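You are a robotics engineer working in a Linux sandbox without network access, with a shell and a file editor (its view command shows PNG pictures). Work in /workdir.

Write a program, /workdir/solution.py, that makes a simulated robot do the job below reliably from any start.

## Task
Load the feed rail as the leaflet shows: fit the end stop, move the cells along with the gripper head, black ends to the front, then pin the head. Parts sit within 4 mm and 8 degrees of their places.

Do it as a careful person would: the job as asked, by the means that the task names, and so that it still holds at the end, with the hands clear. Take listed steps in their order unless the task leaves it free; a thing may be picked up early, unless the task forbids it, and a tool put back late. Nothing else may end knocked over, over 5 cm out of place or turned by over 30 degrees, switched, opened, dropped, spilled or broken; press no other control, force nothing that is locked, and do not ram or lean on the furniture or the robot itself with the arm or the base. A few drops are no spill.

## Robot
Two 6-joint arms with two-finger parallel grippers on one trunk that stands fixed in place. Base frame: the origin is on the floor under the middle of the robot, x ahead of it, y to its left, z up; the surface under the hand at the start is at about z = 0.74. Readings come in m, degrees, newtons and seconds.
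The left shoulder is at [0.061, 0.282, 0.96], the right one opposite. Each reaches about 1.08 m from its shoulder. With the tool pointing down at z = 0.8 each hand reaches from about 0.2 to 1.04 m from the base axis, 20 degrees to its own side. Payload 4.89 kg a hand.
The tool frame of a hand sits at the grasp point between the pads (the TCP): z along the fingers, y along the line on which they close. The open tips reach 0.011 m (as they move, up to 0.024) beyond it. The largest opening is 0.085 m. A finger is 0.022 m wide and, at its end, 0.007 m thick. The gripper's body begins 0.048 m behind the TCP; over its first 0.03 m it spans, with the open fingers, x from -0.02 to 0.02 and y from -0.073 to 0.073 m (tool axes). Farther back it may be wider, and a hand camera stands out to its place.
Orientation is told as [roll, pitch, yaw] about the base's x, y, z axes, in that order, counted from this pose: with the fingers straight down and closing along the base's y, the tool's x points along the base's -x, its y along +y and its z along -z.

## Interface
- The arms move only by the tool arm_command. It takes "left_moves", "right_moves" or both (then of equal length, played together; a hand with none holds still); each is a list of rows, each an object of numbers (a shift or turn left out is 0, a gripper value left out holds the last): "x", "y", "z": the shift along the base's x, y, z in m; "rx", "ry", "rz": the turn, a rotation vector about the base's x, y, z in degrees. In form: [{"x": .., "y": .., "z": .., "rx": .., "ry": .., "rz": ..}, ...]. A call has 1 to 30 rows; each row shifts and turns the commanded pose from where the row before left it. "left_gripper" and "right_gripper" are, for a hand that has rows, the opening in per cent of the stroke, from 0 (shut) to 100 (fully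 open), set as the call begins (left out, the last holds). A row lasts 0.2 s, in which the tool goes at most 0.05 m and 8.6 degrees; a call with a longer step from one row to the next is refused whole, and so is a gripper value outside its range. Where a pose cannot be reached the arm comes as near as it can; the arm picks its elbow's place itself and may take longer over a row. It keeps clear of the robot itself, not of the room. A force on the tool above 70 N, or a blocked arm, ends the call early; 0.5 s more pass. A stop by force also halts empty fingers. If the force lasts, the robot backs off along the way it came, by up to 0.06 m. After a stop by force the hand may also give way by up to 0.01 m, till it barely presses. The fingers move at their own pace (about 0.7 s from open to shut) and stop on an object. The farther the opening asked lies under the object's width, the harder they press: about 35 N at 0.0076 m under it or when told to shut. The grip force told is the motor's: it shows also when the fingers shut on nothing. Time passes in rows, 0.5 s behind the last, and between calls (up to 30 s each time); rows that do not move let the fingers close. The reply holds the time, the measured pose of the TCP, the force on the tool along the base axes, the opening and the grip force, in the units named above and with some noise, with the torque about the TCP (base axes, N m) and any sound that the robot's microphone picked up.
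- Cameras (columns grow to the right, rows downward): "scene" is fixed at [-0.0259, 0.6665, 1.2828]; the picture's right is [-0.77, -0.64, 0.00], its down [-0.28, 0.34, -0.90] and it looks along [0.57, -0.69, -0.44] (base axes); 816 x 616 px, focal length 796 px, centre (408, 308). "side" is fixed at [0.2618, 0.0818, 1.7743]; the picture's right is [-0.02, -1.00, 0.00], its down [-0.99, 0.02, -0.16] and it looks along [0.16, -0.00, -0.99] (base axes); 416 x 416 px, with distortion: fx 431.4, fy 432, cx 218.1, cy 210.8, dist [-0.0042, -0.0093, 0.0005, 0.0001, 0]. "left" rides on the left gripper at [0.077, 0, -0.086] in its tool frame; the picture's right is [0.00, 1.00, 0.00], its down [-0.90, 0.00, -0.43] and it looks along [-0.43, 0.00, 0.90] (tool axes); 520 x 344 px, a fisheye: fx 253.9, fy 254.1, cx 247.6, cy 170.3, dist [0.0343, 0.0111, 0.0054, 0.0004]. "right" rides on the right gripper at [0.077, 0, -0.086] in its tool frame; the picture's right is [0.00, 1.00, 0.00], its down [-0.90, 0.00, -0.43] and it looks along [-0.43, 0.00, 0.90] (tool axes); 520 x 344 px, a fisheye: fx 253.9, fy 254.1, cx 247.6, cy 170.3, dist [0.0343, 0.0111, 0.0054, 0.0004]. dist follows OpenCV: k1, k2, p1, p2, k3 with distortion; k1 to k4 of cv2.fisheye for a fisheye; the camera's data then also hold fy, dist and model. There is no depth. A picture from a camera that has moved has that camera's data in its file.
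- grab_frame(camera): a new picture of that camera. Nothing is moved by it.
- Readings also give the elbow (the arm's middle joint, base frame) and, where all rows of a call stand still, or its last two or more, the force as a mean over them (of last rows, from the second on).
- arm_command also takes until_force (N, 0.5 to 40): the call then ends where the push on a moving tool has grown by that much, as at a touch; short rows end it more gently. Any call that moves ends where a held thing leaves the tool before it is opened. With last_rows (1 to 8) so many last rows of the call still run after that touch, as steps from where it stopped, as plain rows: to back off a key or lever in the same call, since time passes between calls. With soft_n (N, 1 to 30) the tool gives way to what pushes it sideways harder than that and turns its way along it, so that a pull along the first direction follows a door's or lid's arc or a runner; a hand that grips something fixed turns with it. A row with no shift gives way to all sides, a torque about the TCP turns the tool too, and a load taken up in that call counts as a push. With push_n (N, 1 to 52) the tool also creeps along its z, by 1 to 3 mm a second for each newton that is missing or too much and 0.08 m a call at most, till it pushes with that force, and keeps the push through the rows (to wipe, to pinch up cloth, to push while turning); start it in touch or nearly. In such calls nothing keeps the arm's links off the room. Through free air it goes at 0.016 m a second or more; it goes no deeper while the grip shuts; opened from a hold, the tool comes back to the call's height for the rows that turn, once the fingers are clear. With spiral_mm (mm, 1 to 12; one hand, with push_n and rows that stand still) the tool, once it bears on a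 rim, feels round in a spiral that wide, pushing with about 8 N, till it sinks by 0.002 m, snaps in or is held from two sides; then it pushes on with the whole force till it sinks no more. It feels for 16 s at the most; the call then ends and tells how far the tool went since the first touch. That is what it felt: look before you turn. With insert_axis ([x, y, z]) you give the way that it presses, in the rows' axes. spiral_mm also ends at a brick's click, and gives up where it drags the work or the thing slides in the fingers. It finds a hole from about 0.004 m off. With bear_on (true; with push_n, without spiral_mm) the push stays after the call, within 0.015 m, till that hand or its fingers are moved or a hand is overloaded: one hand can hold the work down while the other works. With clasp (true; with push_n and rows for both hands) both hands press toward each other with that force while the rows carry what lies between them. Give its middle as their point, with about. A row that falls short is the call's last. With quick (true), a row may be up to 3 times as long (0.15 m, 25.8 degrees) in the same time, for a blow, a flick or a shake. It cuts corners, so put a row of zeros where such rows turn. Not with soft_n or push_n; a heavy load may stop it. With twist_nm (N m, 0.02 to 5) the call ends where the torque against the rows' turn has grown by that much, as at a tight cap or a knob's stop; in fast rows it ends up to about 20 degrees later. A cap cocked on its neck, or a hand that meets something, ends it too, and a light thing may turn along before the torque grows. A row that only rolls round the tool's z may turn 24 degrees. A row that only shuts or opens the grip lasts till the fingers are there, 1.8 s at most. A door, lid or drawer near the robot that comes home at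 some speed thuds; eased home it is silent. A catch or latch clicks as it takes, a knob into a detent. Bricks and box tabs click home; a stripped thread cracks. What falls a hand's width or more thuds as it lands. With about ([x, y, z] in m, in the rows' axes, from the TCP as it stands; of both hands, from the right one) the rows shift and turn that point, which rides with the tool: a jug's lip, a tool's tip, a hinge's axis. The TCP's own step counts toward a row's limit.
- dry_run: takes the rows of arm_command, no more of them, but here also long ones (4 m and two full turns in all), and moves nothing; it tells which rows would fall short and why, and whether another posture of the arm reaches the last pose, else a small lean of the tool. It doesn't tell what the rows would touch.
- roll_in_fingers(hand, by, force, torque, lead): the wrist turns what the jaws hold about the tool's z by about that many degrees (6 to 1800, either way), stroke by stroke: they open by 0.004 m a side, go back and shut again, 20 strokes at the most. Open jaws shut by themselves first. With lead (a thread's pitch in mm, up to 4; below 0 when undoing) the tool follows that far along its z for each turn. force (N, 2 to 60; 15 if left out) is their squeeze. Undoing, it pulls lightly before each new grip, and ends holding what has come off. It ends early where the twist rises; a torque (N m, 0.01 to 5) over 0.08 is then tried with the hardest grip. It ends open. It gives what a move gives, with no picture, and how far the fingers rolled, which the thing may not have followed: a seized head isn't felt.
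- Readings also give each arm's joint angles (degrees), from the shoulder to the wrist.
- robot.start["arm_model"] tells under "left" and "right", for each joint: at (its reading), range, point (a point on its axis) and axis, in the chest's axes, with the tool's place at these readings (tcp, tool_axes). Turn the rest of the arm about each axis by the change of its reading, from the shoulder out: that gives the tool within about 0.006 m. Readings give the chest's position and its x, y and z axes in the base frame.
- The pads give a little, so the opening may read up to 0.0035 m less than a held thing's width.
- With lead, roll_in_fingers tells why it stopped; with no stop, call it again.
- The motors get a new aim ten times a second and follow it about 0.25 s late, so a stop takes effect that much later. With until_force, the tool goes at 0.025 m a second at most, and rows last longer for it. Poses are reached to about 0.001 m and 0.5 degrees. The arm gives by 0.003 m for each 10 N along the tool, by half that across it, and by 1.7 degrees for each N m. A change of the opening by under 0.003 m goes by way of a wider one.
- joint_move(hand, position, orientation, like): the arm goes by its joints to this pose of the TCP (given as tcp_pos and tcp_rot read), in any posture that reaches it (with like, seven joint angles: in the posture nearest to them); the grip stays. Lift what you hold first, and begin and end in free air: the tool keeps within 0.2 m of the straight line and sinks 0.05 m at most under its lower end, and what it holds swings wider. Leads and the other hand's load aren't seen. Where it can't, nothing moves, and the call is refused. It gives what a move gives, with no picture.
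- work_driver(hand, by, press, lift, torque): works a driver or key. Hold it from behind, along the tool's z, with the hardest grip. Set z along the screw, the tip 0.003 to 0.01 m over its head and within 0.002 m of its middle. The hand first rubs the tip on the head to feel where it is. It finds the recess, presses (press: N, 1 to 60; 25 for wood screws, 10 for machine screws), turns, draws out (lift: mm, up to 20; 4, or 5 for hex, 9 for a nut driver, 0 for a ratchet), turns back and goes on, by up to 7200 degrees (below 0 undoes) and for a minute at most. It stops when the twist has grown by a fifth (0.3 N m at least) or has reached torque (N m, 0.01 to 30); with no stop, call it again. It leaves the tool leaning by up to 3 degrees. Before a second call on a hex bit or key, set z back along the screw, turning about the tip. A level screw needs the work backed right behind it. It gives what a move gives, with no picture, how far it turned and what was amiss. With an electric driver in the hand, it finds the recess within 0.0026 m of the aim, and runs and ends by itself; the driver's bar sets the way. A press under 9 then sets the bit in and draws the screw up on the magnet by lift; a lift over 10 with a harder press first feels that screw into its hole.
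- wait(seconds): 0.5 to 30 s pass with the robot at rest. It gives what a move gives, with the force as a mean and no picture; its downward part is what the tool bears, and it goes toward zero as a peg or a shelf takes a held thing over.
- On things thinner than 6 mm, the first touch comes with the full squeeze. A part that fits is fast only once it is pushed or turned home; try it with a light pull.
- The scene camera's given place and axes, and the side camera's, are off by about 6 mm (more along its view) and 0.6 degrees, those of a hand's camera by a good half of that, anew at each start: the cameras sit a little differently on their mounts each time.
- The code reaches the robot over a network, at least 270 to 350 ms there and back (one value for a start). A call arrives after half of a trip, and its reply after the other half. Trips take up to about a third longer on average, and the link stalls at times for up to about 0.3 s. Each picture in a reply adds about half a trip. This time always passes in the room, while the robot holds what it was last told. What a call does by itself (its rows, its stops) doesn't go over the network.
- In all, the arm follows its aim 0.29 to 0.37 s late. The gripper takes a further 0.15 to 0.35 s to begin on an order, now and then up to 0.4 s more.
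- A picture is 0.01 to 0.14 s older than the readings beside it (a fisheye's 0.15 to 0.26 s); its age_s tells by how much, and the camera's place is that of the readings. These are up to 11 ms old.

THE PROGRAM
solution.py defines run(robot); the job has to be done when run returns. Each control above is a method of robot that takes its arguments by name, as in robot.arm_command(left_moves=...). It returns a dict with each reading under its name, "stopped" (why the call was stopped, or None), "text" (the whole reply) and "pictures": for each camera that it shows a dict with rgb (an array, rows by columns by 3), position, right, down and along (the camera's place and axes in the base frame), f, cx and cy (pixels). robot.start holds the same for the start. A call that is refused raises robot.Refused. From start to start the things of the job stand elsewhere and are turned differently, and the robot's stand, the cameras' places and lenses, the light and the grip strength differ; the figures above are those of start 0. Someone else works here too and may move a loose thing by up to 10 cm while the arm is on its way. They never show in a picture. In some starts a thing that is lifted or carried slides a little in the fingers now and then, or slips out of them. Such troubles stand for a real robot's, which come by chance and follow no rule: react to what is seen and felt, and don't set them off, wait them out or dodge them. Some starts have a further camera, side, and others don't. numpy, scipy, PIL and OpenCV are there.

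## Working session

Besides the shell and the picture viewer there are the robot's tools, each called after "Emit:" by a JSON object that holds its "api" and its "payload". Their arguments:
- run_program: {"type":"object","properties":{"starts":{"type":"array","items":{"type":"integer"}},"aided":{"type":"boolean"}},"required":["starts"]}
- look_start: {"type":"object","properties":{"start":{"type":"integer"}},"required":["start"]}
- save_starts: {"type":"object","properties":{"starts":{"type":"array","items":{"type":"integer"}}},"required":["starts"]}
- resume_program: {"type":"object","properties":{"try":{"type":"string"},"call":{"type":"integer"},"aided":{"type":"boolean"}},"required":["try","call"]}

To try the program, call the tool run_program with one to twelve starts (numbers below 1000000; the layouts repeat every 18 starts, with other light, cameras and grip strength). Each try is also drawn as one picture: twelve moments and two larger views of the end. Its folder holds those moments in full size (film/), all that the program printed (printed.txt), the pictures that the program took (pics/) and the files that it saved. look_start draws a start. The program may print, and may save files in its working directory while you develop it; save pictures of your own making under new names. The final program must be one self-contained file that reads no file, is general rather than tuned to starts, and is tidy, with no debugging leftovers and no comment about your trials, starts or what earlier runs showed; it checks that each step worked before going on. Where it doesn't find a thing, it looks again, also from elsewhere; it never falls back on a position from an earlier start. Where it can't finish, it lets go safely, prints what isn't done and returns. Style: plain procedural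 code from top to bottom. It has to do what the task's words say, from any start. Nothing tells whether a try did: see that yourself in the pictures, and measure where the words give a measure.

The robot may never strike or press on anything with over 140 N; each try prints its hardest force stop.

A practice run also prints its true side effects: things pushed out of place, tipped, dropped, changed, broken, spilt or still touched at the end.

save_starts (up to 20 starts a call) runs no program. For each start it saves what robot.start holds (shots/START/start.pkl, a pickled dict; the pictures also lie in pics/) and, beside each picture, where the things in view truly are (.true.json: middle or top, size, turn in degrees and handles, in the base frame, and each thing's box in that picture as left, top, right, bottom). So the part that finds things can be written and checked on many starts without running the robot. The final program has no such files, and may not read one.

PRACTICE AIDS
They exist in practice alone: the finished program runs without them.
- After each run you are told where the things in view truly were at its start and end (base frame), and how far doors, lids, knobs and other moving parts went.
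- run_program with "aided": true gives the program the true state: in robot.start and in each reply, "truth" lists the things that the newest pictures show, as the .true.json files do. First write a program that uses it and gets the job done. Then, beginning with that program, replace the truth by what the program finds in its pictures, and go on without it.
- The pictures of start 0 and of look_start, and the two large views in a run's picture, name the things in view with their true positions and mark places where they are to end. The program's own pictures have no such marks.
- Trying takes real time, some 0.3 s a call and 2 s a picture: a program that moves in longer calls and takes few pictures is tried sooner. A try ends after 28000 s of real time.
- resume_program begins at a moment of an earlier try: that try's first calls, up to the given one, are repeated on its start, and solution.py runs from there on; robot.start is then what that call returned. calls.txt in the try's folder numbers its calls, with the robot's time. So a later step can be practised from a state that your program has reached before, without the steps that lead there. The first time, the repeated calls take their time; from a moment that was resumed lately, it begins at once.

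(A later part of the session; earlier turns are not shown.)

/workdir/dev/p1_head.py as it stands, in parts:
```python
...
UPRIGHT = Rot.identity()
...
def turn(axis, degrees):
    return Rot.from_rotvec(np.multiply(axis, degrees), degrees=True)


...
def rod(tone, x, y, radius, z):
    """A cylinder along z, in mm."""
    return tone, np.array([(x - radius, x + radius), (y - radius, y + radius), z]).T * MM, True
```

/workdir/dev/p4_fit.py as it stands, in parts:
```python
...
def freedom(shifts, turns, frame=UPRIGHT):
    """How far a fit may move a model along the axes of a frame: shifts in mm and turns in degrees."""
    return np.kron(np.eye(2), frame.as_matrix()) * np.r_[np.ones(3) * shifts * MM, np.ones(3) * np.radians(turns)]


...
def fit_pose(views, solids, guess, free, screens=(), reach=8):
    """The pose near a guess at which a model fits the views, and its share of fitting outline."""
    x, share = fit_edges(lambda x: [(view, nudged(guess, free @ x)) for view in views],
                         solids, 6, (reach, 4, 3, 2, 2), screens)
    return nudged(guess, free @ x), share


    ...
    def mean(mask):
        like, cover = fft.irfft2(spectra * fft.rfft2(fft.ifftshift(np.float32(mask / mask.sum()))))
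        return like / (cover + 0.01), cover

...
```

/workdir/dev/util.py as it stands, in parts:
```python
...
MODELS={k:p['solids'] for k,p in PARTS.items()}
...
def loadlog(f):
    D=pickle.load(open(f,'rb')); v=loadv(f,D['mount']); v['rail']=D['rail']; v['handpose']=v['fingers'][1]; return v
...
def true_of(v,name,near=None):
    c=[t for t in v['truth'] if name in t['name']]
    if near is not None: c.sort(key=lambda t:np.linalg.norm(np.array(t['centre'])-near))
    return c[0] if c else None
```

View /workdir/v/a.png

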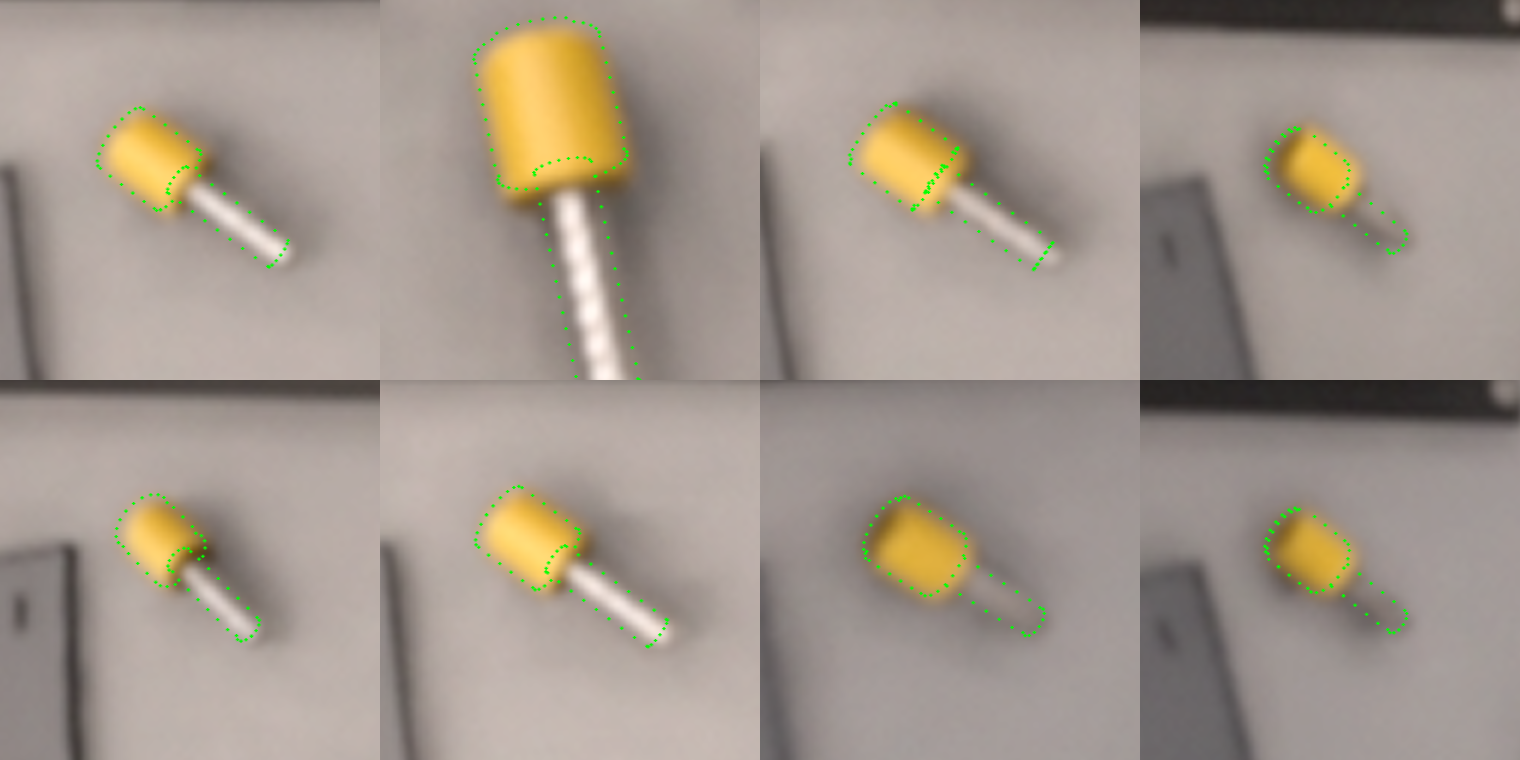

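View /workdir/v/b.png

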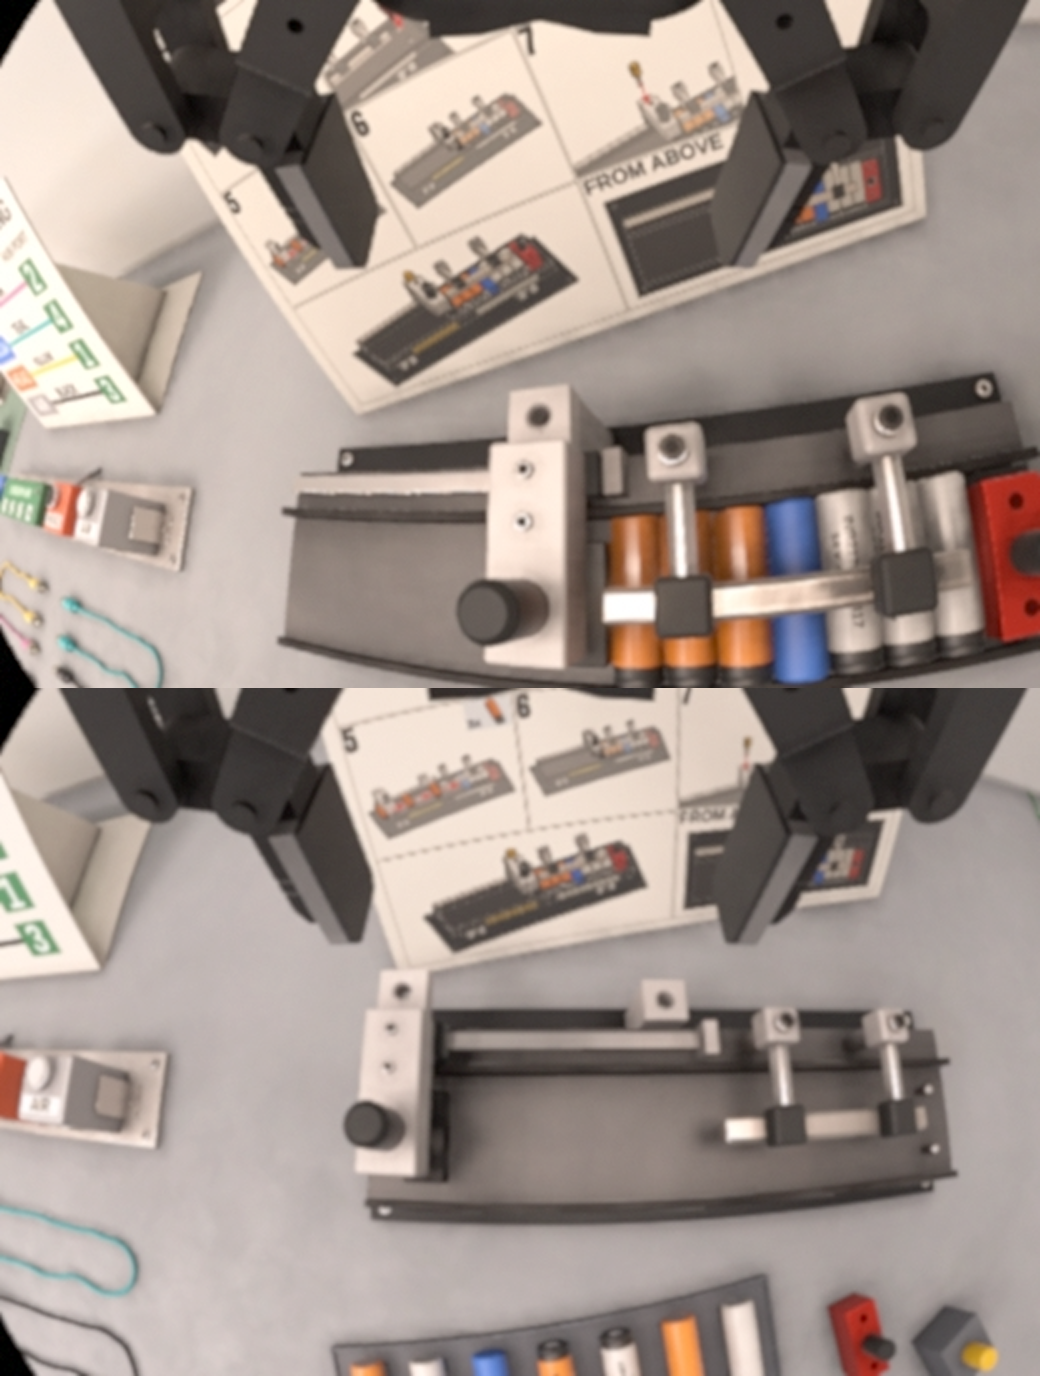

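```bash
cd /workdir/dev; export OMP_NUM_THREADS=1; cat > s2.py <<'E'
from util import *
M={'old':MODELS['lock pin'],
'a':[rod("yellow",0,0,9,(5,24.2)),rod("steel",0,0,4,(-25,5)),rod("yellow",0,0,8,(24.2,25.2))],
'b':[rod("yellow",0,0,9.2,(5,24.4)),rod("steel",0,0,3.6,(-24.5,5)),rod("yellow",0,0,8.2,(24.4,25.4))],
'c':[rod("yellow",0,0,9.2,(5.6,24.6)),rod("steel",0,0,3,(-24.5,5.6)),rod("yellow",0,0,8.2,(24.6,25.6))],
'd':[rod("yellow",0,0,9.1,(5.4,25.2)),rod("steel",0,0,3.6,(-24.5,5.4))],
}
L=[];H=[];U=[]
for d in ('012_start18','012_start22'):
    for f in sorted(glob.glob(f'../runs/{d}/0[5-7]?_[sa][ip]*.pkl')):
        if int(os.path.basename(f)[:3])<59: continue
        v=loadlog(f); t=true_of(v,'lock pin')
        if t: L.append((v,(np.array(t['centre']),turn(Z,t['yaw']+90)*turn(Y,90))))
for f in sorted(glob.glob('../runs/01[2]_*/0[5-9]*_see_held.pkl')+glob.glob('../runs/00[89]_*/0[3-9]*_see_held.pkl')):
    v=loadlog(f); t=true_of(v,'lock pin')
    if t and np.linalg.norm(np.array(t['centre'])-v['handpose'][0])<0.05: H.append((v,(np.array(t['centre']),UPRIGHT)))
for f in sorted(glob.glob('../runs/01[2]_*/0[5-9]*_approach.pkl')):
    v=loadlog(f); t=true_of(v,'lock pin')
    if t and t['tilt']<5: U.append((v,(np.array(t['centre']),UPRIGHT)))
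print(len(L),len(H),len(U))
for k,m in M.items():
    for name,S in (('lying',L),('held',H),('upright',U)):
        E=[]
        for v,p in S:
            fr=freedom((3,.5,3),(.7,1,.7),v['handpose'][1]) if name=='held' else freedom((6,6,3),(3,3,10))
            q,s=fit_pose([v],m,p,fr,reach=5)
            e=(v['handpose'][1] if name=='held' else p[1]).inv().apply(q[0]-p[0])*1000
            E.append([*e,np.degrees(np.arccos(min(1,q[1].apply(Z)@p[1].apply(Z)))),s])
        print(k,name,np.round(np.mean(E,0),2),np.round(np.std(E,0),2))
E
python s2.py
```

```text
30 92 21
old lying [ 2.5  -0.92 -1.01  3.71  0.81] [1.43 1.57 3.13 1.5  0.06]
old held [-0.13  1.07 -0.86  1.53  0.75] [1.96 0.86 2.75 0.84 0.12]
old upright [-0.26  0.5  -0.5   0.56  0.59] [0.89 0.78 0.75 0.55 0.39]
a lying [ 3.67 -0.94  0.39  3.67  0.78] [1.74 1.58 3.28 1.8  0.07]
a held [ 1.63  1.04 -2.14  1.47  0.76] [1.83 0.84 2.83 0.93 0.14]
a upright [ 0.28  0.32 -0.38  1.16  0.59] [0.95 1.07 0.74 1.02 0.39]
b lying [ 3.76 -0.93  0.09  3.17  0.76] [1.96 1.53 3.44 1.51 0.09]
b held [ 2.52  1.04 -3.62  1.56  0.74] [1.5  0.82 2.46 0.75 0.13]
b upright [ 0.73  0.35 -1.42  1.67  0.6 ] [1.13 1.11 1.4  1.51 0.4 ]
c lying [ 3.68 -0.83 -0.04  3.6   0.82] [1.86 1.4  3.47 1.78 0.08]
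c held [ 2.07  1.06 -3.3   1.61  0.72] [1.72 0.8  2.61 0.74 0.12]
c upright [ 0.48  0.45 -1.22  1.53  0.6 ] [1.11 1.06 1.04 1.32 0.39]
d lying [ 3.66 -0.77  0.54  3.22  0.79] [1.88 1.31 2.39 1.54 0.07]
d held [ 2.75  1.03 -4.49  1.5   0.75] [1.81 0.78 2.84 0.77 0.13]
d upright [ 0.61  0.38 -1.39  1.74  0.6 ] [1.15 1.03 1.24 1.68 0.39]
```

```bash
cd /workdir/dev; for d in ../runs/012_* ../runs/009_* ../runs/008_*; do python - $d <<'E'
import sys,re
L=open(sys.argv[1]+'/log.txt').read().split('\n'); n=0; out=[]
for l in L:
    if 'see_held' in l: n+=1
    if '] insert' in l: out.append(n); n=0
print(sys.argv[1][8:],out)
E
done; grep -A40 "row_complete" ../runs/012_start19/log.txt | cut -c1-220
```

```text
012_start18 [1, 1, 1, 1, 1, 1, 1, 1, 0]
012_start19 [1, 1, 1, 1, 1, 1, 1, 1, 1]
012_start20 [3, 1, 1, 1, 1, 1, 1, 1, 1]
012_start21 [5, 1, 1, 3, 1, 1, 1, 1, 1]
012_start22 [1, 1, 1, 1, 1, 1, 1, 1, 0]
012_start23 [3, 2, 1, 2, 2, 1, 1, 1, 1]
012_start24 [2, 1, 1, 1, 1, 1, 1, 1, 1]
012_start25 [0, 1, 1, 1, 1, 1, 1, 1, 1, 1]
012_start31 [0, 2, 2, 1, 1, 1, 1, 1, 1, 1]
012_start32 [3, 1, 1, 1, 1, 1, 1, 1, 1]
012_start33 [1, 1, 1, 1, 1, 1, 1, 1, 1]
012_start35 [1, 1, 1, 3, 1, 1, 2, 1, 1]
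009_start1 [3, 2, 2, 2, 2, 2, 2, 2, 2]
009_start10 [2, 2, 2, 2, 2, 2, 2, 2, 7]
009_start11 [2, 2, 2, 2, 2, 2, 2, 2, 2]
009_start12 [2, 2, 2, 2, 2, 2, 2, 2, 7]
009_start16 [2, 2, 2, 2, 2, 5, 2, 2, 2]
009_start2 [2, 2, 2, 2, 2, 2, 2, 2, 5]
009_start4 [3, 2, 3, 2, 2, 2, 2, 2, 7]
009_start5 [5, 2, 2, 2, 2, 2, 2, 2, 8]
009_start6 [3, 2, 2, 11, 2, 2, 2, 2, 2, 11, 11, 5]
009_start7 [2, 2, 2, 2, 2, 2, 5, 2, 5]
009_start8 [2, 2, 2, 2, 2, 2, 2, 2, 2]
009_start9 [5, 2, 2, 2, 2, 2, 2, 2, 2]
008_start0 [2, 2, 2, 2, 2, 2, 2, 2, 2]
008_start3 [2, 2, 2, 2, 2, 2, 2, 2, 9]
[52] row_complete (True, [])
[53] loose_parts ('lock pin', [(([441.5, -205.5, 769.5], [-0.01, 0.01, 1.0]), 0.88, 'true [0.441, -0.207, 0.773] -109.0 0 err [0.5, 1.5, -3.5]')])
[54] loose_parts ('lock pin', [(([441.8, -205.4, 772.2], [0.01, -0.01, 1.0]), 0.84, 'true [0.441, -0.207, 0.773] -109.0 0 err [0.8, 1.6, -0.8]')])
[54] approach ('right', ([441.8, -205.4, 805.2], [0, 0, 0]))
   guarded 516.0 free [0.0, 0.3, -0.6] [-0.8, -0.9, 0.0] gap 32.3
[54] pick (True, 17.7, 38.6)
[55] see_held (([-1.0, 1.8, -30.5], [-0.01, 0.03, 1.0]), 'true [0.66, 0.037, 0.911] -109.0 1 err [-0.8, 1.7, 0.9]')
   guarded 532.6 touch [-0.2, 0.6, 6.3] [-0.2, -0.1, 0.3] gap 17.7
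[55] off_seat ('lock pin', [-0.1, 0.6, 1.3, 0.2], 'true [0.66, 0.037, 0.911] -109.0 1 err [-0.3, 0.1, -82.8]')
[55] insert (True, ['lock pin'])
[57] off_seat ('lock pin', [0.8, -0.7, -0.4, 1.7], 'true [0.66, 0.035, 0.827] -109.0 0 err [0.6, 0.8, -0.5]')
[57] seen_seated (True, ['lock pin'])
[57] fit_in (True, ['lock pin'])
```

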